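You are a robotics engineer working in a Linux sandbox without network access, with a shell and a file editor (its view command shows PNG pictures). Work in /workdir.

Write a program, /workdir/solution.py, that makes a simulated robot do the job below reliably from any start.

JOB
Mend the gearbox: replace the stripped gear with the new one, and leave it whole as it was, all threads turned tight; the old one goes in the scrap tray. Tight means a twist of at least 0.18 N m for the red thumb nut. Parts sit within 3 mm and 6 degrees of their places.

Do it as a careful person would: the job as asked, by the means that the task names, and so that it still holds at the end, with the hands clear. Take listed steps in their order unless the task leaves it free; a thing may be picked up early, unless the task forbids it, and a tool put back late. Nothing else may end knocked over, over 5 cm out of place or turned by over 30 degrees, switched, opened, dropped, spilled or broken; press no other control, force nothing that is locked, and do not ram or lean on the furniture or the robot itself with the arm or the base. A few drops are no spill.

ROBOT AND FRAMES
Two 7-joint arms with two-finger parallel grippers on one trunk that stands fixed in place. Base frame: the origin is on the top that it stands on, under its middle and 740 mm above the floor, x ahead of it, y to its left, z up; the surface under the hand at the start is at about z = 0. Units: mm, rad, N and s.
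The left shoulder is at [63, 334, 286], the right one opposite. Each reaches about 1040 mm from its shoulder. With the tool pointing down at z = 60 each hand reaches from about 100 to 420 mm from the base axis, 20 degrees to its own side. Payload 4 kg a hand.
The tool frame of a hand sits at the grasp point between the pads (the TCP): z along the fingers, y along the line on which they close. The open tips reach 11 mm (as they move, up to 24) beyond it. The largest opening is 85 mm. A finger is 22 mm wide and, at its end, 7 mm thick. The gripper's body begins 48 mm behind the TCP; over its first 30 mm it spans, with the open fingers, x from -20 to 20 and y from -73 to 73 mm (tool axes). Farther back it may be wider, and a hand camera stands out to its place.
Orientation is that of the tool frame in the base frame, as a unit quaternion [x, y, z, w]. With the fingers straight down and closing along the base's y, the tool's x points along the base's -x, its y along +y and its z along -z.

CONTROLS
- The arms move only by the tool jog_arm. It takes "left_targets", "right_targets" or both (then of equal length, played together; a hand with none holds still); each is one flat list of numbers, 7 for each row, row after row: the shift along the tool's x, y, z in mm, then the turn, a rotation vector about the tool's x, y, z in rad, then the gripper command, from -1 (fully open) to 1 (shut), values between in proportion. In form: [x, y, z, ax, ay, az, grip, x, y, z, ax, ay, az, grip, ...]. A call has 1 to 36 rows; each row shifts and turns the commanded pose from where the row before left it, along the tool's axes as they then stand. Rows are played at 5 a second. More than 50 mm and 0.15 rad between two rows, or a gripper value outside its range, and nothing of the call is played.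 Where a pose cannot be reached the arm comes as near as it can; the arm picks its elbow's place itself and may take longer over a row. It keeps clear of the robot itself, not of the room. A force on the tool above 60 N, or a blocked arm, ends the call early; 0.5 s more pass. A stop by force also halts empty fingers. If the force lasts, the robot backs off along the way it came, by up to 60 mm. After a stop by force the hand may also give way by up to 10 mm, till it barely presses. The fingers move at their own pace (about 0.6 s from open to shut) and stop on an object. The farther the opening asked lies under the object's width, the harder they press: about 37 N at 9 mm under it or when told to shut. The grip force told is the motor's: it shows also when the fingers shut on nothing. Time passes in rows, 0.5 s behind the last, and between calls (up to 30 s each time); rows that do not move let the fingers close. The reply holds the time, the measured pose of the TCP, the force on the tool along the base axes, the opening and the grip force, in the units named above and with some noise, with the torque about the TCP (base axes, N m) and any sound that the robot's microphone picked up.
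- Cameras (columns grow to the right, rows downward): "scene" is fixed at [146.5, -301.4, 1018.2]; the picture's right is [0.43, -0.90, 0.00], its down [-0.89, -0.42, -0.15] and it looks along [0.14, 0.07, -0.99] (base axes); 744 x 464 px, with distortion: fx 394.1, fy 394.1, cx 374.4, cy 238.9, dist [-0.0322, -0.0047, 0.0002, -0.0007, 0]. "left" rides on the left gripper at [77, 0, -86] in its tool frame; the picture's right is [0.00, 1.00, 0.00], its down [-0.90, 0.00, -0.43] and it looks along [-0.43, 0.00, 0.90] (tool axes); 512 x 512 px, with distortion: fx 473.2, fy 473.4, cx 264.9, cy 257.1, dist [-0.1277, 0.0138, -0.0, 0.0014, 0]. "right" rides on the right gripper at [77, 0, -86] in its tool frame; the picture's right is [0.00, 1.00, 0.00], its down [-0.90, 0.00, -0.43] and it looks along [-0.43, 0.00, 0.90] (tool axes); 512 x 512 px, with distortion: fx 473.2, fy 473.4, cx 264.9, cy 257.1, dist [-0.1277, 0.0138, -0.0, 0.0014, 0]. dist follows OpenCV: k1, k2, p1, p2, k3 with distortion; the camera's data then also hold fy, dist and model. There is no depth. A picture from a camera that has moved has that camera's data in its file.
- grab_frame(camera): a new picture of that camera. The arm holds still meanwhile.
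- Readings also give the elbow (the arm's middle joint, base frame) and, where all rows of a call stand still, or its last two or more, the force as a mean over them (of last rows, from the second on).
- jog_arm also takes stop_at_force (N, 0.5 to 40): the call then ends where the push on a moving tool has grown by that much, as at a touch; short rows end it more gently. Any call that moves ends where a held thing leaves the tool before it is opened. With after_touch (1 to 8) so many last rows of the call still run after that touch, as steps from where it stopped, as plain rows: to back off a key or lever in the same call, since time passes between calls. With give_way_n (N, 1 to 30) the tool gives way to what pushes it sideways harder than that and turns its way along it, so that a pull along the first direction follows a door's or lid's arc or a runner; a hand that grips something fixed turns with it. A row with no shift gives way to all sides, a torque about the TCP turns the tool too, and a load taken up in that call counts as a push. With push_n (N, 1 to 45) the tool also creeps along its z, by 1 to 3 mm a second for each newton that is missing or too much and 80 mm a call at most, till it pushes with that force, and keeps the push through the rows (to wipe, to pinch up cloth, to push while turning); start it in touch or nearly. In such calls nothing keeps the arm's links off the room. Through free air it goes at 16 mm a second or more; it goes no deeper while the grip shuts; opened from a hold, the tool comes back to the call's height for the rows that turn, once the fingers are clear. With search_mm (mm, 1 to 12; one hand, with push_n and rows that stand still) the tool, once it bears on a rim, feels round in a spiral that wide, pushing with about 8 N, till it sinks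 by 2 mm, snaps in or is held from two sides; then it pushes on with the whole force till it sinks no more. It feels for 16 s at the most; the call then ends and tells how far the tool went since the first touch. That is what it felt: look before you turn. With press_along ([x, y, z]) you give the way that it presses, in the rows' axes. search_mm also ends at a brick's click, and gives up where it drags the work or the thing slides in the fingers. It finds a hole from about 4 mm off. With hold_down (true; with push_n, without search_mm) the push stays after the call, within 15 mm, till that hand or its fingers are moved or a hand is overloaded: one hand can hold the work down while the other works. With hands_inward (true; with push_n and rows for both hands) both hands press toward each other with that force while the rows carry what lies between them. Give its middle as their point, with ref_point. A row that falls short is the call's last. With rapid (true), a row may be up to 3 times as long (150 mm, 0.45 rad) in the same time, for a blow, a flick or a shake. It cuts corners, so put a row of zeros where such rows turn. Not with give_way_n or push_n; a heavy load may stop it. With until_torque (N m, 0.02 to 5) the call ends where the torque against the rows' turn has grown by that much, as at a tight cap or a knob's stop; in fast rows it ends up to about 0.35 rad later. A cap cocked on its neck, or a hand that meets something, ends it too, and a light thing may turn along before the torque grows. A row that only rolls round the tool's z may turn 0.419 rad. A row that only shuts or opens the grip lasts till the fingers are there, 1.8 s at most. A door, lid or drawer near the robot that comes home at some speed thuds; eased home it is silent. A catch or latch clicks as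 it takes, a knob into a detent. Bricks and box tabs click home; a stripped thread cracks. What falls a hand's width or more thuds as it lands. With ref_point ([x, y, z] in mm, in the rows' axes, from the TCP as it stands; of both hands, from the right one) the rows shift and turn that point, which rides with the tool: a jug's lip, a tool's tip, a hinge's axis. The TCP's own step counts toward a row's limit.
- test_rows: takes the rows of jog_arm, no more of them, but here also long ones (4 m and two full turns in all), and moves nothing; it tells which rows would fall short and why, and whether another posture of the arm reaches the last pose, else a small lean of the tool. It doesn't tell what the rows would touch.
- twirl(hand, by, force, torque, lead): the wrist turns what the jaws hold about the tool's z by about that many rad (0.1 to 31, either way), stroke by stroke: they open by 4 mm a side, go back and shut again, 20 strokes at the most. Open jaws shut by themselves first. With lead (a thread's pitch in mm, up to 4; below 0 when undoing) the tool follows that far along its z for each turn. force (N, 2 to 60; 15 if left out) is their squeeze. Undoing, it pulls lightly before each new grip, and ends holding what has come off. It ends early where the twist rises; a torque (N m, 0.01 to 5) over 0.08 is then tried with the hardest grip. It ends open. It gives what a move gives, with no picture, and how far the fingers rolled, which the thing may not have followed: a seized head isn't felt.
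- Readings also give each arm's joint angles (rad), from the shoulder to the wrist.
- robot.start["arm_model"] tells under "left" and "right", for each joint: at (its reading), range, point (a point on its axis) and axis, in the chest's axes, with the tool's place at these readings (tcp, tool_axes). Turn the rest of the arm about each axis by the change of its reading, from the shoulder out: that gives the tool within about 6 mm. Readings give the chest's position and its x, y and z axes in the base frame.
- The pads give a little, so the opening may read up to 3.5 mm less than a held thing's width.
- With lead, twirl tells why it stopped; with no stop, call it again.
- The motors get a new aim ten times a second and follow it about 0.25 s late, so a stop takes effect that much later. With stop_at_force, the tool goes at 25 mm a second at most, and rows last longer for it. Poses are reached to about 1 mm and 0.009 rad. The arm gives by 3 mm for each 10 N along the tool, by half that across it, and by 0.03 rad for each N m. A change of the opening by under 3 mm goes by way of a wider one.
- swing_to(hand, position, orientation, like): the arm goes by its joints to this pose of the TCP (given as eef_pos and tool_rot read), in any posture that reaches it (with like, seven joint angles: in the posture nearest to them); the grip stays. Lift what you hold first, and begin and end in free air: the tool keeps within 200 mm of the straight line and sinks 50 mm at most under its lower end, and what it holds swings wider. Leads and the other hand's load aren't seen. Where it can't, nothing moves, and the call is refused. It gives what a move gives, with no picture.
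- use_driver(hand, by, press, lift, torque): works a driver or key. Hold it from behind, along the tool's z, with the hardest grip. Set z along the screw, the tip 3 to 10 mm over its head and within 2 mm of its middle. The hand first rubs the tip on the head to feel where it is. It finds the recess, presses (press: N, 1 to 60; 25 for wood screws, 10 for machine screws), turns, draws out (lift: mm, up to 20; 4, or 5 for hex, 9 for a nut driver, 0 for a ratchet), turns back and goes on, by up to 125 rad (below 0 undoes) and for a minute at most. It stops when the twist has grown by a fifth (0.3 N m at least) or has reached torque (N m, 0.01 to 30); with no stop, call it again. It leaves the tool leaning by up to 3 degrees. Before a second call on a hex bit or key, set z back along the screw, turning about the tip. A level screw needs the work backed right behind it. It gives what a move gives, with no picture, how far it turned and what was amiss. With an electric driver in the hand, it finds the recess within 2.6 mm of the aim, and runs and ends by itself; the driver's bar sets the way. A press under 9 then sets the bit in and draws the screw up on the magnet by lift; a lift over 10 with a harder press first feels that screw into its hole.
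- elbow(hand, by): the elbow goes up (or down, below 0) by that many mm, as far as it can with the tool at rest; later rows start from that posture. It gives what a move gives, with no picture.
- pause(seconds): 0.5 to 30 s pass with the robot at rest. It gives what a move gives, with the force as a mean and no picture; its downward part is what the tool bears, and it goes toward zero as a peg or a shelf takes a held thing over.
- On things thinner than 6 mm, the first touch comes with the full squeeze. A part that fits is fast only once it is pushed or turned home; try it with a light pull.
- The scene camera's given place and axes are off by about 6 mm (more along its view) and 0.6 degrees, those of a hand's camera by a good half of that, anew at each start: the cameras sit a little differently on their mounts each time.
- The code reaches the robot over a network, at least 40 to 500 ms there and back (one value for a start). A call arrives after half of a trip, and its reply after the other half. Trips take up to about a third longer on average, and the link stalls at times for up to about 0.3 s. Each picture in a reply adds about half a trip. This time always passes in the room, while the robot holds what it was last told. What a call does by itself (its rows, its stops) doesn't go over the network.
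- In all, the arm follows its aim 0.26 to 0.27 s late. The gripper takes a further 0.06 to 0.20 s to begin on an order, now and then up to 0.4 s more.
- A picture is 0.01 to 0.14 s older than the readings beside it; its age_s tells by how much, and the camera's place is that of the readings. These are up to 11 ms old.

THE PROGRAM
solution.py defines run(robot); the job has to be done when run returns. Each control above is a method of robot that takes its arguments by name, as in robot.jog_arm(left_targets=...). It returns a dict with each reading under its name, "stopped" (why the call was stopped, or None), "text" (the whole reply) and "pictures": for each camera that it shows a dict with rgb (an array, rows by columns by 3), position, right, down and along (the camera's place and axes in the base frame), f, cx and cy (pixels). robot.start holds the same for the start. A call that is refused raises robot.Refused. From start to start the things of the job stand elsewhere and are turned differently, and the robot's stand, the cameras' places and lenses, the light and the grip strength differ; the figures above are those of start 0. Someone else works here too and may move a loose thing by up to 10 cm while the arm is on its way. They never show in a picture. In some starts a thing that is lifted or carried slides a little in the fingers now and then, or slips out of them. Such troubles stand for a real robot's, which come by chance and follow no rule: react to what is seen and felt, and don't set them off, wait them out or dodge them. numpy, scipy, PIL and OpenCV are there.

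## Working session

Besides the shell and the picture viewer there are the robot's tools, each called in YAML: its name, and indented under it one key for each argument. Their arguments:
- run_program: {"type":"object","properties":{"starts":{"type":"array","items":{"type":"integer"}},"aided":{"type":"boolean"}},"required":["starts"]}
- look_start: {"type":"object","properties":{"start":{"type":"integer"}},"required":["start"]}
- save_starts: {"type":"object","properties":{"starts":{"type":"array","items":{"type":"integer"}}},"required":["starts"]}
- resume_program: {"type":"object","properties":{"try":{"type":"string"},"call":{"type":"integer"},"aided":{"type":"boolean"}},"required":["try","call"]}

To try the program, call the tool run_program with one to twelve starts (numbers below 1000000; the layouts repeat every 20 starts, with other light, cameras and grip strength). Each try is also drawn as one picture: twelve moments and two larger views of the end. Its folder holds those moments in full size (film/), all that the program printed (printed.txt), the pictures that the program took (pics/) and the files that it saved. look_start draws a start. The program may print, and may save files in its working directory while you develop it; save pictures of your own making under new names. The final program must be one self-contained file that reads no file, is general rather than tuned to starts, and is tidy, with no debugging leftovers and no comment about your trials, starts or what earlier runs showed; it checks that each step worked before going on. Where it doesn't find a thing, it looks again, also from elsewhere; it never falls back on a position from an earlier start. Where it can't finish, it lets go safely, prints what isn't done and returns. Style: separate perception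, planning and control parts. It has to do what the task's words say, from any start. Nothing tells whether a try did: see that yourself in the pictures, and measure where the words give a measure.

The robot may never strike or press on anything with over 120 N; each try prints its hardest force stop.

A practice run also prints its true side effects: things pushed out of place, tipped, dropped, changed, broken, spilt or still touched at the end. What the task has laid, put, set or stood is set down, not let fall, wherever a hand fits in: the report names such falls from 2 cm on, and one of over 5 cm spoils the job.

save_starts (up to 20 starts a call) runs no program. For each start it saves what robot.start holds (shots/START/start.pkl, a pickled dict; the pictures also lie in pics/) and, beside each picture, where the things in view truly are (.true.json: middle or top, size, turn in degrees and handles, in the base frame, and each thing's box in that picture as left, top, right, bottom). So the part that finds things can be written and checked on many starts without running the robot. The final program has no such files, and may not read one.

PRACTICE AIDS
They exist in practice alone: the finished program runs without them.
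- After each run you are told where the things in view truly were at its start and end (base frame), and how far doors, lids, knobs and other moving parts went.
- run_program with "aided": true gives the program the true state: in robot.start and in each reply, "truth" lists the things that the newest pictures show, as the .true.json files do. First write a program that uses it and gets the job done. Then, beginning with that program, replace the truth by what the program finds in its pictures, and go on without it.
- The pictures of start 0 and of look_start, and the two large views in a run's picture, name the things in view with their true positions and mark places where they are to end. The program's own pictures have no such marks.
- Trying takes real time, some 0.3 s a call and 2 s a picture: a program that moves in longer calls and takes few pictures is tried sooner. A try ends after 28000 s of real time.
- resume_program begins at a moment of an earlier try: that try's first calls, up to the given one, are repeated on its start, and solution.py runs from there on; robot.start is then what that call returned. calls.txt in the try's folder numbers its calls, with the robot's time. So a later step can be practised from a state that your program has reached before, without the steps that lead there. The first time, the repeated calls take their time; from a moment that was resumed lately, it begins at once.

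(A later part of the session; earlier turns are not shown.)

```bash
cd /workdir && cat src/40_job.py
```

```text
class Mover:
    """Takes the hands about the bench. The first hand is the one that works on the gearbox."""

    def __init__(self, robot):
        self.hands = [Hand(robot, side) for side in ("left", "right")]
        self.bench = Bench([hand.arm for hand in self.hands])

    def ways(self, hand, options, spheres):
        """Options with a route to each. It is worth going round about to keep a load low, or for the best option."""
        other = self.other(hand)
        router = Router(self.bench, hand.arm, spheres, other.arm.links(other.stance, other.elbow))
        rounds = [(LOW, 6, True)] * (hand.hold is not None) + list(product([HIGH], (1, 30), (False, True)))
        for (ceiling, count, roundabout), some in zip(rounds, tee(options, len(rounds))):
            for option in islice(some, count):
                for route in islice(router.routes(hand.stance, option.hover, ceiling, roundabout), 2):
                    yield option, route

    def try_to_go(self, hand, options, opening=OPEN):
        """Takes the hand over the first of the options that the robot confirms. Gives that one, or None."""
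        opening = None if hand.hold else opening
        hand.lift_elbow()
        for option, (up, across) in self.ways(hand, options, hand.spheres(opening)):
            if hand.can_follow(up + across[1:] + [option.stance]):
                if hand.travel(up, across, opening):
                    return option
                stopped = hand.stopped
                hand.lift_elbow()
                if stopped:
                    raise Retry(f"the {hand.side} arm was stopped on its way: {stopped}")
                break
        return None

    def go(self, hand, options, opening=OPEN):
        option = self.try_to_go(hand, options, opening)
        if option is None:
            self.make_way(hand, self.bench.box[:3, 3])
            self.rest(hand, self.bench.box[:3, 3])
            raise Retry(f"the {hand.side} hand found no way")
        return option

    def other(self, hand):
        return self.hands[hand is self.hands[0]]

    def rest(self, hand, *busy):
        """Takes a hand high up, out of the way of the other as that works at the busy points."""
        other = self.other(hand)
        stances = resting_stances(self.bench, hand.arm, hand.stance, other.arm, [other.stance[:3], *busy])
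        if len(stances) and np.linalg.norm(stances[0][:3] - hand.stance[:3]) > 50:
            with suppress(Retry) if hand.hold is None else nullcontext():
                self.try_to_go(hand, (Option(stance, 0) for stance in stances))

    def make_way(self, hand, *points):
        self.rest(self.other(hand), *points)


# ======================================================================================================
# The job
# ======================================================================================================

class Scout:
    """Takes the cameras round to find things."""

    ROLLS = (-2.2, -1.1, 0.0, 1.1, 2.2)

    def __init__(self, robot, mover):
        self.robot, self.mover = robot, mover
        self.hands, self.bench = mover.hands, mover.bench
        self.scene_camera = Camera()
        self.surveying = True

    def noted(self, view):
        """Maps a view of the survey. Later ones are left out: from ever more sides they'd cut under what leans."""
        if self.surveying:
            self.bench.map.carve(view)
        return view

    def scene(self):
        return self.noted(View(self.robot.grab_frame(camera="scene")["pictures"]["scene"], self.scene_camera))

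    def panorama(self, hand):
        """Rolls the hand round, high over the table, and looks every way."""
        azimuth, radius, _, roll, _ = hand.arm.as_polar(hand.stance)
        radius, views = np.clip(radius, 330, 420), []
        for turned in np.copysign(1, roll) * np.linspace(2.5, -2.5, 6):
            hand.move(hand.arm.polar(azimuth, radius, HIGH, turned))
            views.append(self.noted(hand.look()))
        hand.move(hand.arm.polar(azimuth, radius, HIGH))
        hand.lift_elbow()
        return views

    def views_of(self, hand, target, distance, rolls):
        """Looks at a point from as many of the rolls as the arm can reach."""
        for roll in rolls:
            for stance in viewpoints(self.bench, hand.arm, target, distance, [roll]):
                self.mover.make_way(hand, target)
                if self.mover.try_to_go(hand, [Option(stance, 0)]):
                    yield self.noted(hand.look())

    def close_views(self, point):
        """Views of a point from several sides, from as close as the hands can come."""
        views = []
        for distance, hand in product((170, 300), self.hands):
            views += self.views_of(hand, point, distance, self.ROLLS if len(views) < 3 else ())
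        return views

    def roam(self, *points):
        """Views from high up: round the points first, then of all the table that a camera can see."""
        for point in points:
            yield from islice((view for hand in self.hands for view in self.views_of(hand, point, 330, (0, -2, 2))), 3)
        for hand in self.hands:
            for point in lookouts(self.bench, hand.arm):
                yield from islice(self.views_of(hand, point, 380, (0, 2.3, -2.3)), 1)
            yield self.scene()

    def look_for(self, what, finder, views, *points):
        """What the finder makes of the views, with more views taken till it finds something."""
        more = self.roam(*points)
        while (found := finder(views)) is None:
            views.append(next(more, None))
            if views[-1] is None:
                raise Stuck(f"the {what} was not found")
        return found

    def survey(self):
        bench, hands = self.bench, self.hands
        views = [self.scene()] + self.panorama(hands[0]) + self.panorama(hands[1])
        bench.set_box(self.look_for("gearbox", find_gearbox, views))
        tops = carried(bench.box, NUT_TOPS)
        hands.sort(key=lambda hand: np.abs(np.linalg.norm(tops[:, :2] - hand.arm.shoulder[:2], axis=1) - 500).max())
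        self.mover.make_way(hands[0], tops[2])
        views.append(self.scene())
        box = self.measure_gearbox(hands[0], views)
        if box is None:
            raise Retry("the gearbox could not be measured")
        bench.set_box(box)
        self.measure_gearbox(hands[1], views)
        bench.set_tray(self.look_for("scrap tray", find_tray, views))
        self.find_new_gear(views)
        self.surveying = False

    def measure_gearbox(self, hand, views):
        """Looks at the nuts from many sides, which tells how the camera sits and where the gearbox is."""
        box, first = self.bench.box, hand is self.hands[0]
        close = list(self.views_of(hand, carried(box, (0, 0, 80)), 270, self.ROLLS))
        for turn, top in enumerate(carried(box, NUT_TOPS) if first else ()):
            close += self.views_of(hand, top, 160, (1.9, 0.6, -0.6, -1.9)[::(-1) ** turn])
        views += close
        own = [view for view in views if view.camera is hand.camera]
        box = calibrate(hand.camera, close if first else own, box, box_is_exact=not first)
        for view in own:
            self.noted(view)
        return box

    def clues(self, part, views):
        """The points at which the views may show the part, each once; those amid other things come last."""
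        solids, given, doubtful = self.bench.solids(part), [], []

        def fresh(points):
            for point in points:
                if all(np.linalg.norm(point - other) > 20 for other in given):
                    given.append(point)
                    yield point

        def support(point):
            return np.sum(np.linalg.norm(np.array(doubtful) - point, axis=1) < 25)

        for view in views:
            seen = sightings(view, part.kind, solids)
            doubtful += [point for point, _ in seen]
            yield from fresh(point for point, bare in seen if bare > 0.55 or part.kind.colour in VIVID)
        yield from islice(fresh(sorted(doubtful, key=support, reverse=True)), 4)

    def find_new_gear(self, views):
        gear = self.bench.part(NEW_GEAR)
        sharpest = sorted(views, key=lambda view: (not view.camera.calibrated, view.eye[2]))
        for point in self.clues(gear, chain(sharpest, self.roam())):
            pose = locate(self.close_views(point), NEW_GEAR, point, self.bench.solids(gear))
            if pose is not None and stands_on_table(pose):
                gear.pose, gear.place = pose, "table"
                self.bench.map.leave_out(Solid(pose, 0, NEW_GEAR.radius), 20)
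                return
        raise Stuck("the new gear was not found")

    def guesses(self, part):
        """Poses at which a lost part seems to be: on its shaft or in the tray if it was near, else wherever it
        shows. Last comes its seat, where the fingers can tell what the camera can't."""
        kind, solids, last = part.kind, self.bench.solids(part), part.pose[:3, 3] * (1, 1, 0)
        if np.linalg.norm(last[:2] - part.seat[:2, 3]) < 120:
            yield find_on_axis(self.close_views(kind.middle(part.seat)), part, solids)
        if kind is OLD_GEAR and np.linalg.norm(last - self.bench.tray[:3, 3]) < 200:
            yield find_in_tray(self.close_views(self.bench.tray[:3, 3]), self.bench.tray)
        for point in self.clues(part, self.roam(last, self.bench.box[:3, 3])):
            yield locate(self.close_views(point), kind, point, solids)
        yield part.seat

    def find(self, part):
        for pose in self.guesses(part):
            if (pose is not None and self.bench.is_vacant(part.kind.middle(pose), part)
                    and all(np.linalg.norm(pose[:3, 3] - point) > 8 for point in part.not_at)):
                part.faint = np.linalg.norm((pose - part.pose)[:3, 3]) < 3
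                part.pose, part.place = pose, "table" if stands_on_table(pose) else "astray"
                if part.kind is OLD_GEAR and self.bench.in_tray(part):
                    part.place = "tray"
                return
        part.not_at.clear()
        part.setbacks += 2
        raise Retry(f"the {part.name} was not found")

    def sight(self, hand, part, reach):
        """Measures a standing part anew; one that should be on the table or in the tray must show."""
        pose = recognise(hand.look(), part.kind, part.pose, reach, self.bench.solids(part))
        if pose is not None:
            part.pose = pose
        elif part.place in ("table", "tray") and not part.faint:
            part.place = "lost"
            raise Retry(f"the {part.name} is not where it was")

    def find_tray_again(self):
        self.bench.set_tray(self.look_for("scrap tray", find_tray, [], self.bench.tray[:3, 3]))


class Handler:
    """Picks parts up, sets them down and puts them in."""

    def __init__(self, mover, scout):
        self.mover, self.scout, self.bench = mover, scout, mover.bench

    def pick_up(self, hand, part, leans):
        """Grasps a standing part, with a look from high over it and one from close by, and lifts it."""
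        kind = part.kind
        option = self.mover.go(hand, grips(self.bench, hand.arm, part, part.pose, leans), kind.grip_width + JAW_PLAY)
        for reach in (14, 4) if part.place == "table" else (3,):
            self.scout.sight(hand, part, reach)
            option = nearest(grips(self.bench, hand.arm, part, part.pose, [option.stance[4]]), option)
            hand.move(at_height(option.stance, hand.stance[2]), raised(option.stance, kind.height + 15))
        on_table = part.place == "table"
        self.close_on(hand, part, option, kind.height - kind.grip_height + 6)
        seen = self.see_hold(hand) if on_table else None
        if seen is not None:
            hand.hold.pose, hand.hold.seen = seen, True
        self.lift(hand, option.hover)

    @staticmethod
    def close_on(hand, part, option, above):
        """Comes down round the part and shuts the fingers. A fallen part may turn between them as they do."""
        width = option.width or part.kind.grip_width
        least = THINNEST if option.width else 0.9 * width - 1.5
        hand.align(raised(option.stance, above))
        opening, arrived = hand.opening, hand.feel_to(option.stance, 5)
        if arrived:
            hand.set_opening(0)
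        if not arrived or not least < hand.width < width + 2.5:
            if part.place == "astray":
                part.misses.append(option.stance)
                part.not_at += [part.pose[:3, 3]] * (arrived or len(part.misses) % 2 == 0)
            part.place = "seat" if part.place == "seat" else "lost"
            hand.set_opening(opening)
            hand.move(option.hover)
            raise Retry(f"the fingers did not get hold of the {part.name}")
        hand.hold = Hold(part, np.linalg.inv(hand.pose) @ part.pose, width, option.stance[4])
        hand.hold.pose[1, 3] = 0
        part.place, part.faint, part.not_at, part.misses = "hand", False, [], []

    @staticmethod
    def lift(hand, stance):
        if not hand.feel_to(stance, 14):
            raise Retry(f"the {hand.hold.part.name} did not come up: {hand.stopped}")

    @staticmethod
    def see_hold(hand):
        """The load's pose in the tool frame as the camera shows it, or None."""
        view, kind = hand.look(), hand.hold.part.kind
        pose = measure(view, kind, hand.load_pose, 4, least=0.45 if kind is COVER else 0.62)
        return None if pose is None else np.linalg.inv(hand.pose) @ pose

    def check_hold(self, hand):
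        """Makes sure that the load has not slid in the fingers."""
        hold, seen = hand.hold, self.see_hold(hand)
        slid = seen is None
        if seen is not None:
            change, hold.pose = np.linalg.inv(hold.pose) @ seen, seen
            slid = np.linalg.norm(change[:3, 3]) > 1.2 or (hold.part.kind is COVER and abs(yaw_of(change)) > 0.035)
        if slid and hold.seen and hold.part.setbacks < 3:
            raise Retry(f"the {hold.part.name} slid in the fingers")

    @staticmethod
    def let_go(hand, place, rise_to):
        hold, pose = hand.hold, hand.hold.part.kind.right_way_up(hand.load_pose)
        part, hand.hold = hold.part, None
        floors = {"table": 0, "tray": TRAY_FLOOR, "seat": part.seat[2, 3]}
        if place in floors and tilt_of(pose) < STANDING:
            part.pose, part.place = upright(*pose[:2, 3], floors[place], yaw_of(pose)), place
        else:
            part.pose, part.place = pose, "lost"
        hand.set_opening(hold.width + JAW_PLAY)
        hand.move(raised(hand.stance, 10), at_height(hand.stance, max(rise_to, hand.stance[2] + 10)))

    def set_down(self, hand, option, place):
        """Lowers the load from over its spot till it touches, lets go, and sees that it stands there."""
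        part = hand.hold.part
        hand.move(raised(option.stance, 45 if place == "tray" else 35))
        if hand.feel_to(raised(option.stance, 5), 4):
            hand.feel_to(raised(option.stance, -7), 2.5, step=0.7)
< truncated lines 306-319 >
..., options), "table")

    def go_to_tray(self, hand):
        self.mover.make_way(hand, self.bench.tray[:3, 3])
        return self.mover.go(hand, (option for spot in tray_spots(self.bench.tray) for option in
                                    settings(self.bench, hand.arm, hand.hold, hand.hold.lean, spot)[:4]))

    def scrap(self, hand):
        """Lays the load in the tray; before and after, it sees that the tray is still there."""
        part, option = hand.hold.part, self.go_to_tray(hand)
        if not shows_tray(hand.look(), self.bench.tray):
            self.scout.find_tray_again()
            option = self.go_to_tray(hand)
        self.set_down(hand, option, "tray")
        if not shows_tray(hand.look(), self.bench.tray):
            self.scout.find_tray_again()
            if not self.bench.in_tray(part):
                part.place = "lost"

    def put_aside(self, hand):
        """Frees a hand after a step went wrong: parks what it still holds, if that comes away."""
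        lowest = carried(hand.load_pose, hand.hold.part.kind.rims(12))[:, 2].min()
        clear = raised(hand.stance, max(STUD_TOP + 14 - lowest, 1))
        if hand.holding and (hand.feel_to(clear, 20) or not hand.stopped):
            self.park(hand, hand.hold.lean)
        else:
            self.let_go(hand, "lost", clear[2] + 20)

    def turn_over(self, part):
        """Turns a fallen part towards upright, by picking it up with one lean and setting it down with another."""
        for play, least in ((JAW_PLAY, 1.0), (5.0, -3.0)):
            ways = [(hand, side_grips(self.bench, hand.arm, part, play, least)) for hand in self.mover.hands]
            for hand, options in sorted((way for way in ways if way[1]), key=lambda way: way[1][0].cost):
                self.mover.make_way(hand, part.pose[:3, 3])
                option = self.mover.try_to_go(hand, options, max(option.width for option in options) + play)
                if option is not None:
                    hand.set_opening(option.width + play)
                    self.close_on(hand, part, option, part.kind.reach + 18)
                    self.lift(hand, option.hover)
                    return self.park(hand, option.turn_to)
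        part.not_at.append(part.pose[:3, 3])
        part.place = "lost"
        raise Retry(f"no hand can take hold of the fallen {part.name}")

    @staticmethod
    def coax(hand, attempt):
        """Works a load that has caught, under a light push. A cover on top of its studs gets ever wider circles."""
        part, pose = hand.hold.part, hand.load_pose
        if part.kind is not COVER and attempt == 1:
            hand.press([hand.stance] * 2, 8, search_mm=4)
        elif part.kind is COVER and pose[2, 3] > STUD_TOP - 4:
            middle = upright(*part.seat[:2, 3], pose[2, 3], yaw_of(pose))
            hand.press(jiggle(hand.arm, hand.hold, middle, 1.0 + 0.5 * attempt), 4)
        else:
            hand.press(jiggle(hand.arm, hand.hold, upright(*pose[:3, 3], yaw_of(pose)), 0.9), 4)

    def insert(self, hand):
        """Lines the load up with its shaft or studs, lowers it onto its seat, and coaxes it where it catches."""
        hold, part = hand.hold, hand.hold.part
        option = self.mover.go(hand, placings(self.bench, hand.arm, hold))
        self.check_hold(hand)
        option = nearest(placings(self.bench, hand.arm, hold), option)
        hand.align(raised(option.hover, -11))
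        for attempt in range(4):
            hand.feel_to(at_height(hand.stance, option.stance[2] - 3), 6, step=1.5)
            hand.settle()
            pose = hand.load_pose
            aside, short = np.linalg.norm(pose[:2, 3] - part.seat[:2, 3]), pose[2, 3] - part.seat[2, 3]
            if aside > 6 or short < 1.5 or attempt == 3:
                break
            self.coax(hand, attempt)
        if aside > 6 or short >= 1.5:
            raise Retry(f"the {part.name} stopped {short:.1f} mm short of its seat")
        self.let_go(hand, "seat", option.hover[2])
        self.scout.sight(hand, part, 3)


class Threader:
    """Undoes and tightens the thumb nuts, in strokes of the wrist."""

    TIGHT, ENOUGH = 0.29, 0.21      # N m: the twist aimed at, and the least that does if the fingers slip

    def __init__(self, handler):
        self.handler, self.mover, self.bench = handler, handler.mover, handler.bench

    def approach(self, hand, nut, lean):
        """Takes the hand over the stud. Gives that option, and the span of headings that the robot confirms."""
        span = turning_span(self.bench, hand.arm, nut, lean)
        options = [Option(nut_stance(nut, span.mean() + aside, lean, nut.turned), 36) for aside in (0, 0.3, -0.3)]
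        option = self.mover.go(hand, options, NUT.grip_width + JAW_PLAY)
        middle, ends = option.stance[3], []
        for end in span:
            for share in (1, 0.85, 0.7, 0.55, 0.4, 0.2, 0):
                headings = [middle, *arc(middle, middle + (end - middle) * share, lean)]
                path = [nut_stance(nut, heading, lean, THREAD) for heading in headings]
                if hand.can_follow(path) and hand.can_follow([raised(stance, option.rise) for stance in path]):
                    break
            ends.append(middle + (end - middle) * (1 if share == 1 else 0.9 * share))
        if ends[1] - ends[0] < 0.5:
            raise Retry("the hand has no room to turn the nut")
        return option, ends

    @staticmethod
    def regrip(hand, heading):
        nut, lean, gap = hand.hold.part, hand.hold.lean, NUT.grip_width + JAW_PLAY
        back = [nut_stance(nut, step, lean, nut.turned) for step in arc(hand.stance[3], heading, lean)]
        if not hand.play([(hand.stance, gap)] + hand.steps(back, gap) + [(back[-1], 0)]):
            raise Retry(f"the fingers did not get hold of the nut: {hand.stopped}")

    @staticmethod
    def turn(hand, end, **options):
        """Turns the held nut along its thread to this heading."""
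        nut, lean, start = hand.hold.part, hand.hold.lean, hand.stance[3]
        path = [nut_stance(nut, heading, lean, nut.turned + heading - start) for heading in arc(start, end, lean)]
        hand.move(*path, **options)
        nut.turned += hand.stance[3] - start

    @staticmethod
    def is_attached(hand):
        """Tries the held nut with a light pull."""
        start = hand.stance
        attached = not hand.feel_to(raised(start, 7), 4, step=1.0)
        if attached:
            hand.move(start)
        return attached

    def unscrew(self, hand, nut):
        nut.turned = (nut.pose[2, 3] - nut.seat[2, 3]) / PITCH * TURN
        option, (low, high) = self.approach(hand, nut, nut_lean(self.bench, hand.arm, nut))
        self.handler.close_on(hand, nut, option, NUT.height)
        while nut.turned < THREAD - 8 or self.is_attached(hand):
            if nut.turned > 2.5 * THREAD:
                raise Retry("the nut does not come off")
            self.regrip(hand, low)
            self.turn(hand, high)
        self.handler.lift(hand, at_height(hand.stance, option.hover[2]))

    def start_thread(self, hand, low, high):
        """Sets the held nut on its stud and turns it under a light push till a pull shows that it has taken."""
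        hold = hand.hold

        def carrying(heading, height):
            return stance_with(hold.pose[:3, 3], (*hold.part.seat[:2, 3], height), heading, hold.lean)

        hand.align(carrying(high, STUD_TOP + 8))
        if hand.feel_to(carrying(high, STUD_TOP - 6), 3, step=0.7):
            raise Retry("the nut did not meet its stud")
        height = hand.load_pose[2, 3] - 1.5
        for _ in range(int(2.5 * TURN / (high - low)) + 1):
            headings = np.linspace(high, low, int((high - low) / 0.135) + 2)
            hand.move(carrying(high, height))
            hand.move(*[carrying(heading, height - (high - heading) / TURN * PITCH) for heading in headings[1:]],
                      until_torque=0.15)
            hold.part.turned = THREAD - (high - hand.stance[3])
            hand.move(raised(hand.stance, 1.5))
            if self.is_attached(hand):
                return
            hand.move(*[carrying(heading, STUD_TOP + 5) for heading in headings[::-1]])
        raise Retry("the nut did not take the thread")

    def tighten(self, hand, low, high):
        """Turns on in small steps till the twist is high enough. Gives the most that was felt."""
        start, most = min((low + high) / 2 + 0.5, high), 0.0
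        self.regrip(hand, start)
        for heading in np.arange(start, max(start - 1.0, low), -0.05)[1:]:
            self.turn(hand, heading)
            most = max(most, hand.twist(hand.hold.part.seat[:3, 3]))
            if most >= self.TIGHT:
                break
        return most

    def screw_on(self, hand):
        nut, lean = hand.hold.part, hand.hold.lean
        nut.turned = 0.0
        option, (low, high) = self.approach(hand, nut, lean)
        hand.move(*[raised(nut_stance(nut, heading, lean), option.rise) for heading in arc(hand.stance[3], high, lean)])
        self.handler.check_hold(hand)
        self.start_thread(hand, low, high)
        twists = [0.0]
        while twists[-1] < self.TIGHT and sum(twist >= self.ENOUGH for twist in twists) < 2:
            if nut.turned < -THREAD:
                raise Retry("the nut does not get tight")
            if twists[-1] < 0.1:
                self.regrip(hand, high)
                self.turn(hand, low, until_torque=0.12)
            if hand.stopped or twists[-1] >= 0.1 or nut.turned < -TURN:
                twists.append(self.tighten(hand, low, high))
        if nut.turned > 1.5 * TURN:
            raise Retry("the nut got tight before it reached the cover")
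        self.handler.let_go(hand, "seat", option.hover[2])


class Job:
    """The order of the work, and what to do next for a part after whatever has happened to it."""

    MOST_SETBACKS = 12

    def __init__(self, robot):
        self.mover = Mover(robot)
        self.hands, self.bench = self.mover.hands, self.mover.bench
        self.scout = Scout(robot, self.mover)
        self.handler = Handler(self.mover, self.scout)
        self.threader = Threader(self.handler)
        self.steps_left = None

    def transfer(self, part, goal):
        """Moves a standing part to its goal; or to the table, for a new grip, if no one grip serves both ends."""
        bench, main = self.bench, self.hands[0]
        if part.kind is NUT and part.on_axis:
            self.mover.make_way(main, part.pose[:3, 3])
            self.threader.unscrew(main, part)
            return self.handler.park(main, main.hold.lean)
        takers = {hand: leans_for(bench, hand.arm, part, part.pose) for hand in self.hands[:1 if part.on_axis else 2]}
        givers = {hand: leans_at_goal(bench, hand.arm, part, goal) for hand in self.hands[:1 if goal == "seat" else 2]}
        direct = {hand: takers[hand] & givers[hand] for hand in takers if hand in givers}
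        hand, leans = next((way for way in chain(direct.items(), takers.items()) if way[1]), (None, None))
        giver = next((giver for giver in givers if givers[giver]), None)
        if hand is None and not part.on_axis and part.kind is not COVER:
            return self.handler.turn_over(part)
        if hand is None or giver is None:
            part.not_at.append(part.pose[:3, 3])
            part.place = "seat" if part.place == "seat" else "lost"
            raise Retry(f"no hand can bring the {part.name} to the {goal}")
        self.mover.make_way(hand, part.pose[:3, 3], bench.box[:3, 3] if hand is main else part.pose[:3, 3])
        self.handler.pick_up(hand, part, sorted(leans))
        if goal == "table":
            self.handler.park(hand, hand.hold.lean, [] if hand is main else [main.arm])
        elif not direct.get(hand):
            self.handler.park(hand, hand.hold.lean, [giver.arm],
                              lambda spot: leans_for(bench, giver.arm, part, spot) & givers[giver])
        elif goal == "tray":
            self.handler.scrap(hand)
        elif part.kind is NUT:
            self.threader.screw_on(hand)
        else:
            self.handler.insert(hand)

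    def advance(self, part, goal):
        if part.place == "hand":
            self.handler.put_aside(next(hand for hand in self.hands if hand.hold))
        elif part.place == "lost":
            self.scout.find(part)
        elif tilt_of(part.pose) > STANDING:
            self.handler.turn_over(part)
        else:
            self.transfer(part, "table" if part.place == "astray" else goal)

    def bring(self, part, goal):
        part.setbacks = 0
        for _ in range(4 * self.MOST_SETBACKS):
            try:
                self.advance(part, goal)
            except Retry as trouble:
                print(f"Trying again: {trouble}.")
                part.setbacks += 1
            if part.place == goal:
                return
            if part.setbacks > self.MOST_SETBACKS:
                break
        raise Stuck(f"the {part.name} could not be brought to the {goal}")

    def survey(self):
        for _ in range(3):
            try:
                return self.scout.survey()
            except Retry as trouble:
                print(f"Trying again: {trouble}.")
        raise Stuck("the bench could not be surveyed")

    def mend(self):
        self.survey()
        part = self.bench.part
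        nuts = [nut for nut in self.bench.parts if nut.kind is NUT]
        off = nuts + [part(kind) for kind in (COVER, LONG_SLEEVE, SHORT_SLEEVE, ORANGE_GEAR, GREEN_GEAR)]
        on = [part(kind) for kind in (NEW_GEAR, GREEN_GEAR, ORANGE_GEAR, LONG_SLEEVE, SHORT_SLEEVE, COVER)] + nuts
        self.steps_left = [*product(off, ["table"]), (part(OLD_GEAR), "tray"), *product(on, ["seat"])]
        while self.steps_left:
            self.bring(*self.steps_left[0])
            self.steps_left.pop(0)

    def withdraw(self):
        """Sets down whatever a hand still holds, and takes both hands up and away."""
        for hand in self.hands:
            for _ in range(3):
                with suppress(Retry):
                    if hand.hold:
                        self.handler.put_aside(hand)
            with suppress(Retry):
                if hand.hold:
                    hand.feel_to(at_height(hand.stance, 0), 3, step=2.0)
                    self.handler.let_go(hand, "lost", hand.stance[2] + 80)
                self.mover.rest(hand)

    def report(self):
        if self.steps_left is None:
            print("Not done: the gearbox was left untouched.")
        elif self.steps_left:
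            print("Not done: " + ", ".join(f"{part.name} to the {goal}" for part, goal in self.steps_left) + ".")
        else:
            print("Done: the new gear is in, the nuts are tight, and the stripped gear is in the scrap tray.")


def run(robot):
    job = Job(robot)
    try:
        job.mend()
    except Exception as trouble:
        print(f"Giving up: {trouble!r}.")
    job.withdraw()
    job.report()
```

```bash
cd /workdir && cat src/13_search.py
```

```text
def patches(view, kind, solids):
    """The patches that have a part's colour and size and that the solids don't account for. Gives each as its
    pixels, with the point where the part's middle would be if it lay on the table. Against the table all of a
    steel part shows, against the housing only where it shines."""
    alike, found = [solid for solid in solids if solid.colour == kind.colour], []
    for colour in ["steel"] * (kind is LONG_SLEEVE) + [kind.colour]:
        for outline in view.blobs(colour, besides=alike):
            middle, radius = cv2.minEnclosingCircle(view.on_plane(outline, kind.height / 2)[:, :2].astype(np.float32))
            point = np.array([*middle, kind.height / 2])
            if 0.5 * kind.radius < radius < 1.5 * kind.reach + 3:
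                found += [(outline, point)] * all(np.linalg.norm(point - other) > 10 for _, other in found)
    return found


def sightings(view, kind, solids):
    """Points where the view may show a part of this kind, among bare table and known things.
    Gives each with the share of its surroundings that is bare table."""
    known = view.mask("table") | view.drawn(*(solid.corners() for solid in solids))
    round_about = Outline.circle(kind.reach + 8, 0).points
    return [(point, view.at(view.mask("table"), point + round_about).mean())
            for _, point in patches(view, kind, solids) if view.at(known, point + round_about).mean() > 0.6]


def agreed(views, kind, guesses, reach, solids, swing=0.15):
    """The pose of a standing part, within reach of one of the guesses, on which the views agree best; or None."""
    limit, groups = 1.5 if all(view.camera.calibrated for view in views) else 12, []
    for guess in guesses:
        poses = [recognise(view, kind, guess, reach, solids, swing) for view in views]
        poses = [pose for pose in poses if pose is not None]
        groups += [[other for other in poses if np.linalg.norm((other - pose)[:3, 3]) < limit] for pose in poses]

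    def doubt(group):
        return 0.25 * np.std(group, axis=0)[:2, 3].sum() / limit - len(group) - 0.5 * stands_on_table(group[0])

    best = min(groups, key=doubt, default=[])
    return upright(*np.mean(best, axis=0)[:3, 3], yaw_of(best[0])) if len(best) > 1 else None


def find_on_axis(views, part, solids):
    """The pose of a part that stands, at any height, on its own shaft or studs; or None."""
    heights = np.arange(part.seat[2, 3], STUD_TOP + 4 if part.kind in (NUT, COVER) else SHAFT_TOP + 2, 1.5)
    return agreed(views, part.kind, [upright(*part.seat[:2, 3], z, yaw_of(part.seat)) for z in heights], 2, solids)


def fit_silhouettes(views, kind, point, solids):
    """The pose, in any attitude, of a part near the point, from the convex hulls of its patches; or None."""
    ways, rims = direction(np.arange(24) * TURN / 24).T, kind.rims(24) - kind.height / 2 * UP
    seen = []
    for view in views:
        near = [(np.linalg.norm(middle - point), outline) for outline, middle in patches(view, kind, solids)]
        distance, outline = min(near, key=lambda item: item[0], default=(np.inf, None))
        if distance < 45 + kind.reach:
            seen.append((view, (outline @ ways).max(axis=0) + 0.5))
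    if len(seen) < 2:
        return None

    supports = [solid for solid in solids if solid.flat_distance(point) < kind.reach + 15]

    def pose_at(values, attitude):
        return rigid(values[:3]) @ attitude @ rigid(rotvec=(*values[3:5] / 20, 0))

    def errors(values, attitude):
        points = carried(pose_at(values, attitude), rims)
        spare = np.concatenate([((view.project(points) @ ways).max(axis=0) - hull) / view.scale_at(values[:3])
                                for view, hull in seen]) + values[5]
        lowest = points[:, 2].min()
        gaps = [max(solid.distance(points).min(), solid.flat_distance(values[:3])) for solid in supports]
        afloat = max(0, min([lowest, *gaps]))
        unlikely = [4 * values[5], 8 * min(lowest, 0), 25 * np.tanh(afloat / 4)]
        return np.append(spare * np.where(spare > 0, 0.7, 1), unlikely)

    attitudes = [rigid(), rigid(rotvec=(np.pi, 0, 0))]
    attitudes += [upright(0, 0, 0, yaw) @ rigid(rotvec=(0, np.pi / 2, 0)) for yaw in np.arange(6) * TURN / 6]
    fits = [(least_squares(errors, [*point, 0, 0, 0], loss="soft_l1", f_scale=0.5, max_nfev=30, args=(start,)), start)
            for start in attitudes[:1 if kind is COVER else None]]
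    fit, attitude = min(fits, key=lambda item: item[0].cost)
    pose = kind.right_way_up(pose_at(fit.x, attitude) @ upright(0, 0, -kind.height / 2))
    return pose if np.median(np.abs(fit.fun)) < 1.0 else None


def locate(views, kind, point, solids):
    """The pose of a part near the point, however it lies; or None if the views show none."""
    rough = fit_silhouettes(views, kind, point, solids)
    if rough is not None and kind is NUT and tilt_of(rough) > np.pi / 3:
        return rough
    x, y, z = (point if rough is None else kind.middle(rough)) - kind.height / 2 * UP
    tops = [solid.pose[2, 3] + solid.top for solid in solids if solid.flat_distance(np.array([x, y])) < 0]
    guesses = [upright(x, y, height) for height in [0] + [height for height in (z, *tops[:2]) if height > 3]]
    pose = agreed(views, kind, guesses, 14 if rough is None else 8, solids, swing=np.pi)
    if pose is None and rough is not None and (kind is COVER or tilt_of(rough) < STANDING):
        return upright(x, y, max(z, 0.5))
    return rough if pose is None else pose


def find_in_tray(views, tray):
    """The rough pose of the stripped gear if it lies in the tray, where it shows as a less yellow disc; or None."""
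    spots = carried(tray, [(x, y, TRAY_FLOOR + 10) for x in range(-36, 37, 4) for y in range(-26, 27, 4)])
    circles = [spots[:, None] + Outline.circle(radius, 0).points.reshape(-1, 3) for radius in (18, 34)]
    for view in views:
        red, green, blue = np.moveaxis(np.log(cv2.GaussianBlur(view.image, (0, 0), 1.0) + 4), 2, 0)
        yellowness = view.mask("brass") * (green - blue) / np.maximum(red - blue, 0.2)
        disc, ring = (view.at(yellowness, points) for points in circles)
        contrast = np.percentile(ring, 35, axis=1) - np.percentile(np.where(disc > 0, disc, 1), 70, axis=1)
        if contrast.max() > 0.05:
            return upright(*spots[np.argmax(contrast), :2], TRAY_FLOOR)
    return None


def shows_tray(view, tray):
    """Whether the view bears out that the tray still stands at this pose."""
    edge = np.array([point for t in np.linspace(-1, 1, 9) for point in ((t, -1), (t, 1), (-1, t), (1, t))])
    half = np.array(TRAY[:2]) / 2
    inner, outer = (carried(tray, np.column_stack([edge * (half + grown), np.full(len(edge), z)]))
                    for grown, z in ((-10, TRAY[2]), (28, TRAY[2])))
    amiss = view.at(view.mask("table"), inner).sum() + view.at(view.mask("yellow"), outer).sum()
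    return amiss < 3 and view.at(view.mask("yellow"), inner).sum() > 3
```

```bash
cd /workdir && sed -n 300,322p src/40_job.py; cat dev/lg.py; cat dev/watch.py; cat dev/pk.py
```

```text
    def set_down(self, hand, option, place):
        """Lowers the load from over its spot till it touches, lets go, and sees that it stands there."""
        part = hand.hold.part
        hand.move(raised(option.stance, 45 if place == "tray" else 35))
        if hand.feel_to(raised(option.stance, 5), 4):
            hand.feel_to(raised(option.stance, -7), 2.5, step=0.7)
        if hand.stance[2] > option.stance[2] + 11 and not hand.hold.balked:
            hand.hold.balked = True
            if place == "table":
                self.bench.strays.append(Solid(upright(*hand.load_pose[:2, 3]), TRAVEL_FLOOR, part.kind.radius))
            hand.move(option.hover)
            raise Retry(f"something is in the way of the {part.name}")
        self.let_go(hand, place, option.hover[2])
        if part.place != "lost":
            self.scout.sight(hand, part, 8)

    def park(self, hand, lean, arms=(), accept=None):
        """Sets the load down on free table that is handy for this and any further arms."""
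        options = parkings(self.bench, [hand.arm, *arms], hand.hold, lean, accept)
        self.set_down(hand, self.mover.go(hand, options), "table")

    def go_to_tray(self, hand):
        self.mover.make_way(hand, self.bench.tray[:3, 3])
"""digest of the logs of a run: only what is out of the ordinary"""
import sys,glob,re,os
for d in sorted(glob.glob(f'/workdir/runs/{sys.argv[1]}_start*'),key=lambda d:int(d.split('start')[1])):
    if len(sys.argv)>2 and d.split('start')[1] not in sys.argv[2:]: continue
    if not os.path.exists(d+'/log.txt'): print(d,'no log'); continue
    print('==',os.path.basename(d)); L=open(d+'/log.txt').read().split('\n'); last=''
    for l in L:
        odd=any(k in l for k in ('RAISED','UNSEEN','press','find ','find_on','locate','turn_over','put_aside','find_tray','False','sound','left the tool','short by','Error','main ','File','INJECT'))
        m=re.search(r'(seen|hold) .* d \[ *(\S+) +(\S+) *\]',l)
        if m and max(abs(float(m.group(2))),abs(float(m.group(3))))>(2.5 if m.group(1)=='seen' else 1.1): odd=True
        if 'reply' in l and 'touch' not in l and 'torque grew' not in l: odd=True
        if 'twists' in l:
            v=[float(x.split('(')[0]) for x in l.split('twists')[1].split('turned')[0].split()]
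            if not v or max(v)<0.29: odd=True
        if 'test_rows' in l: odd=False
        if 'locate new gear' in l and float(l.split()[0])<450 and 'None' not in l: odd=False
        if 'RAISED' in l:
            e=l.split('RAISED')[1]
            if e==last: continue
            last=e
        else: last=''
        if odd: print(re.sub(r' +',' ',l)[:200])

NAMES={NUT:'red thumb nut',COVER:'clear gearbox cover',LONG_SLEEVE:'long sleeve',SHORT_SLEEVE:'short sleeve',ORANGE_GEAR:'orange output gear',GREEN_GEAR:'green gear',NEW_GEAR:'new gear',OLD_GEAR:'stripped gear'}
def tr(kind,near):
    c=[t for t in STATE['truth'] if t['name']==NAMES[kind] and 'centre' in t]
    if not c: return ''
    t=min(c,key=lambda t:np.linalg.norm(np.array(t['centre'])-near)); return 'TRUE %s y%s t%s'%(t['centre'],t['yaw'],t['tilt'])
_sight=Scout.sight
def sight(self,hand,part,reach):
    before=part.pose
    try: _sight(self,hand,part,reach)
    finally: say('      seen' if part.pose is not before else '      UNSEEN',part.name,part.place,'d',(part.pose-before)[:2,3],brief(part.pose),tr(part.kind,part.pose[:3,3]))
Scout.sight=sight
_see=Handler.see_hold
def see_hold(hand):
    r=_see(hand); ch=None if r is None else np.linalg.inv(hand.hold.pose)@r
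    say('      hold',hand.hold.part.name,'w',hand.width,'UNSEEN' if r is None else 'd %s dyaw %.2f'%((r-hand.hold.pose)[:2,3],np.degrees(yaw_of(ch))),brief(hand.load_pose),tr(hand.hold.part.kind,hand.load_pose[:3,3])); return r
Handler.see_hold=staticmethod(see_hold)
_twist=Hand.twist; TW=[]
def twist(self,point):
    r=_twist(self,point); TW.append('%.2f(%s)'%(r,tr(NUT,point+[0,0,9]).split(' y')[-1].split('.')[0])); return r
Hand.twist=twist
_tighten=Threader.tighten
def tighten(self,*a):
    TW.clear()
    try: return _tighten(self,*a)
    finally: say('      twists',*TW,'turned %.1f'%a[0].hold.part.turned)
Threader.tighten=tighten
trace(Scout,'survey','measure_gearbox','find_new_gear','find','find_tray_again','close_views')
trace(Handler,'pick_up','park','scrap','put_aside','turn_over','insert')
trace(Threader,'unscrew','screw_on','tighten','start_thread','approach')
trace(Hand,'press')
trace(Job,'bring')
trace(None,'locate','find_on_axis','fit_silhouettes','shows_tray')
_run,_init=run,Job.__init__
def init(self,robot): _init(self,robot); STATE['job']=self
Job.__init__=init
_mend=Job.mend
def mend(self):
    try: _mend(self)
    except Exception: say(traceback.format_exc()); raise
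Job.mend=mend
def run(robot):
    _run(Spy(robot)); J=STATE['job']
    say('main',J.hands[0].side,'calibrated',[h.camera.calibrated for h in J.hands],'real',time.time()-STATE['real'])
import pickle,cv2,numpy as np,glob
def pics(run):
    out=[]; f=open(run if run.endswith('.pk') else f'/workdir/runs/{run}/pics.pk','rb')
    while True:
        try: out.append(pickle.load(f))
        except Exception: return out
def rgb(p): return cv2.imdecode(p['pic']['rgb'],1)
import os
def run_pics(name): return pics(glob.glob(f'/workdir/data/*/{name}.pk')[0])
RUNS=sorted(os.path.basename(f)[:-3] for f in glob.glob('/workdir/data/runs/*.pk'))
def views(name,S):
    """all pictures of a run as Views with the run's final mounts"""
    P=run_pics(name); cams={k:S.Camera() for k in ('scene','left','right')}
    for p in P:
        if p['mount'] is not None and not np.allclose(p['mount'],np.eye(4)): cams[p['cam']].mount=p['mount']; cams[p['cam']].calibrated=True
    for side in ('left','right'):
        Q=[p for p in P if p['cam']==side]
        if not Q: continue
        if 'on_tool' in Q[0]: cams[side].on_tool=Q[0]['on_tool']; continue
        X=np.median([np.linalg.inv(p['tool'])@S.camera_pose(p['pic']) for p in Q],0); X=cams[side].on_tool=S.rigid(X[:3,3],S.Rotation.from_matrix(X[:3,:3]).as_rotvec())
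        for p in Q: p['tool']=S.camera_pose(p['pic'])@np.linalg.inv(X)
    for p in P:
        q=dict(p['pic']); q['rgb']=rgb(p); p['view']=S.View(q,cams[p['cam']],p['tool'],p['width']); p['run']=name
    return P
```

```bash
cd /workdir && python3 dev/lg.py 031 93 | cut -c1-220 | head -120
```

```text
== 031_start93
 779.8 #362 INJECT cover row 19 of 20 at [ 487.3 -257.6 106.6] in box [405.2 272.7 106.5]
 781.4 #363 park right 0.00 [] RAISED Retry('the cover is not in the fingers')
 784.3 #365 put_aside right -> None
 824.7 #391 locate cover [ 380.5 -216.3 14.5] -> None
 869.0 #415 locate cover [ 449.9 -148. 14.5] -> None
 911.2 #438 locate cover [ 489.9 -259.3 14.5] -> pose[ 488.1 -256.5 0. ] y-137.5 t0.0
 911.2 #438 find cover<table pose[ 488.1 -256.5 0. ] y-137.5 t0.0> -> None
 911.2 #438 find result TRUE [479.0, -265.0, 15.0] y-137.0 t0 mine [ 488.1 -256.5 14.5] t0
 944.2 #456 INJECT long sleeve row 1 of 8 at [186.7 174.6 122. ] in box [-26.6 -28.3 121.9]
 945.6 #457 park right 0.00 [] RAISED Retry('the long sleeve is not in the fingers')
 948.4 #459 put_aside right -> None
 984.5 #482 find_on_axis long sleeve<lost pose[186. 174.8 85.8] y-91.5 t0.0> -> pose[214.9 178.3 41.1] y-90.1 t0.0
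 984.5 #482 find long sleeve<astray pose[214.9 178.3 41.1] y-90.1 t0.0> -> None
 984.5 #482 find result TRUE [215.0, 178.0, 54.0] y-95.0 t0 mine [214.9 178.3 53.8] t0
1194.7 #606 INJECT stripped gear row 3 of 16 at [187. 90.5 128.4] in box [ 57.5 -28. 128.3]
1196.4 #607 scrap right RAISED Retry('the stripped gear is not in the fingers')
1199.3 #609 put_aside right -> None
1234.1 #631 find_on_axis stripped gear<lost pose[186.9 90.5 92.6] y-90.3 t0.4> -> None
1291.6 #657 find stripped gear<tray pose[194.4 -66.4 4. ] y0.0 t0.0> -> None
1291.6 #657 find result TRUE [74.0, 140.0, 22.0] y170.0 t29 mine [194.4 -66.4 14. ] t0
1307.7 #675 pick_up right new gear<table pose[163.5 407.3 0. ] y-70.3 t0.0> RAISED Retry('the right hand found no way')
1307.7 #683 pick_up right new gear<table pose[163.5 407.3 0. ] y-70.3 t0.0> RAISED Retry('the right hand found no way')
1307.7 #691 pick_up right new gear<table pose[163.5 407.3 0. ] y-70.3 t0.0> RAISED Retry('the right hand found no way')
1307.7 #699 pick_up right new gear<table pose[163.5 407.3 0. ] y-70.3 t0.0> RAISED Retry('the right hand found no way')
1307.7 #707 pick_up right new gear<table pose[163.5 407.3 0. ] y-70.3 t0.0> RAISED Retry('the right hand found no way')
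1307.7 #715 pick_up right new gear<table pose[163.5 407.3 0. ] y-70.3 t0.0> RAISED Retry('the right hand found no way')
1307.7 #723 pick_up right new gear<table pose[163.5 407.3 0. ] y-70.3 t0.0> RAISED Retry('the right hand found no way')
1307.7 #731 pick_up right new gear<table pose[163.5 407.3 0. ] y-70.3 t0.0> RAISED Retry('the right hand found no way')
1307.7 #739 pick_up right new gear<table pose[163.5 407.3 0. ] y-70.3 t0.0> RAISED Retry('the right hand found no way')
1307.7 #747 pick_up right new gear<table pose[163.5 407.3 0. ] y-70.3 t0.0> RAISED Retry('the right hand found no way')
1307.7 #755 pick_up right new gear<table pose[163.5 407.3 0. ] y-70.3 t0.0> RAISED Retry('the right hand found no way')
1307.7 #763 pick_up right new gear<table pose[163.5 407.3 0. ] y-70.3 t0.0> RAISED Retry('the right hand found no way')
1307.7 #771 pick_up right new gear<table pose[163.5 407.3 0. ] y-70.3 t0.0> RAISED Retry('the right hand found no way')
1307.7 #771 bring new gear<table pose[163.5 407.3 0. ] y-70.3 t0.0> seat RAISED Stuck('the new gear could not be brought to the seat')
 File "solution.py", line 2304, in mend
 File "solution.py", line 2182, in mend
 File "solution.py", line 2258, in g
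 File "solution.py", line 2164, in bring
1307.7 #771 main right calibrated [np.True_, np.True_] real 1534.7870919704437
```

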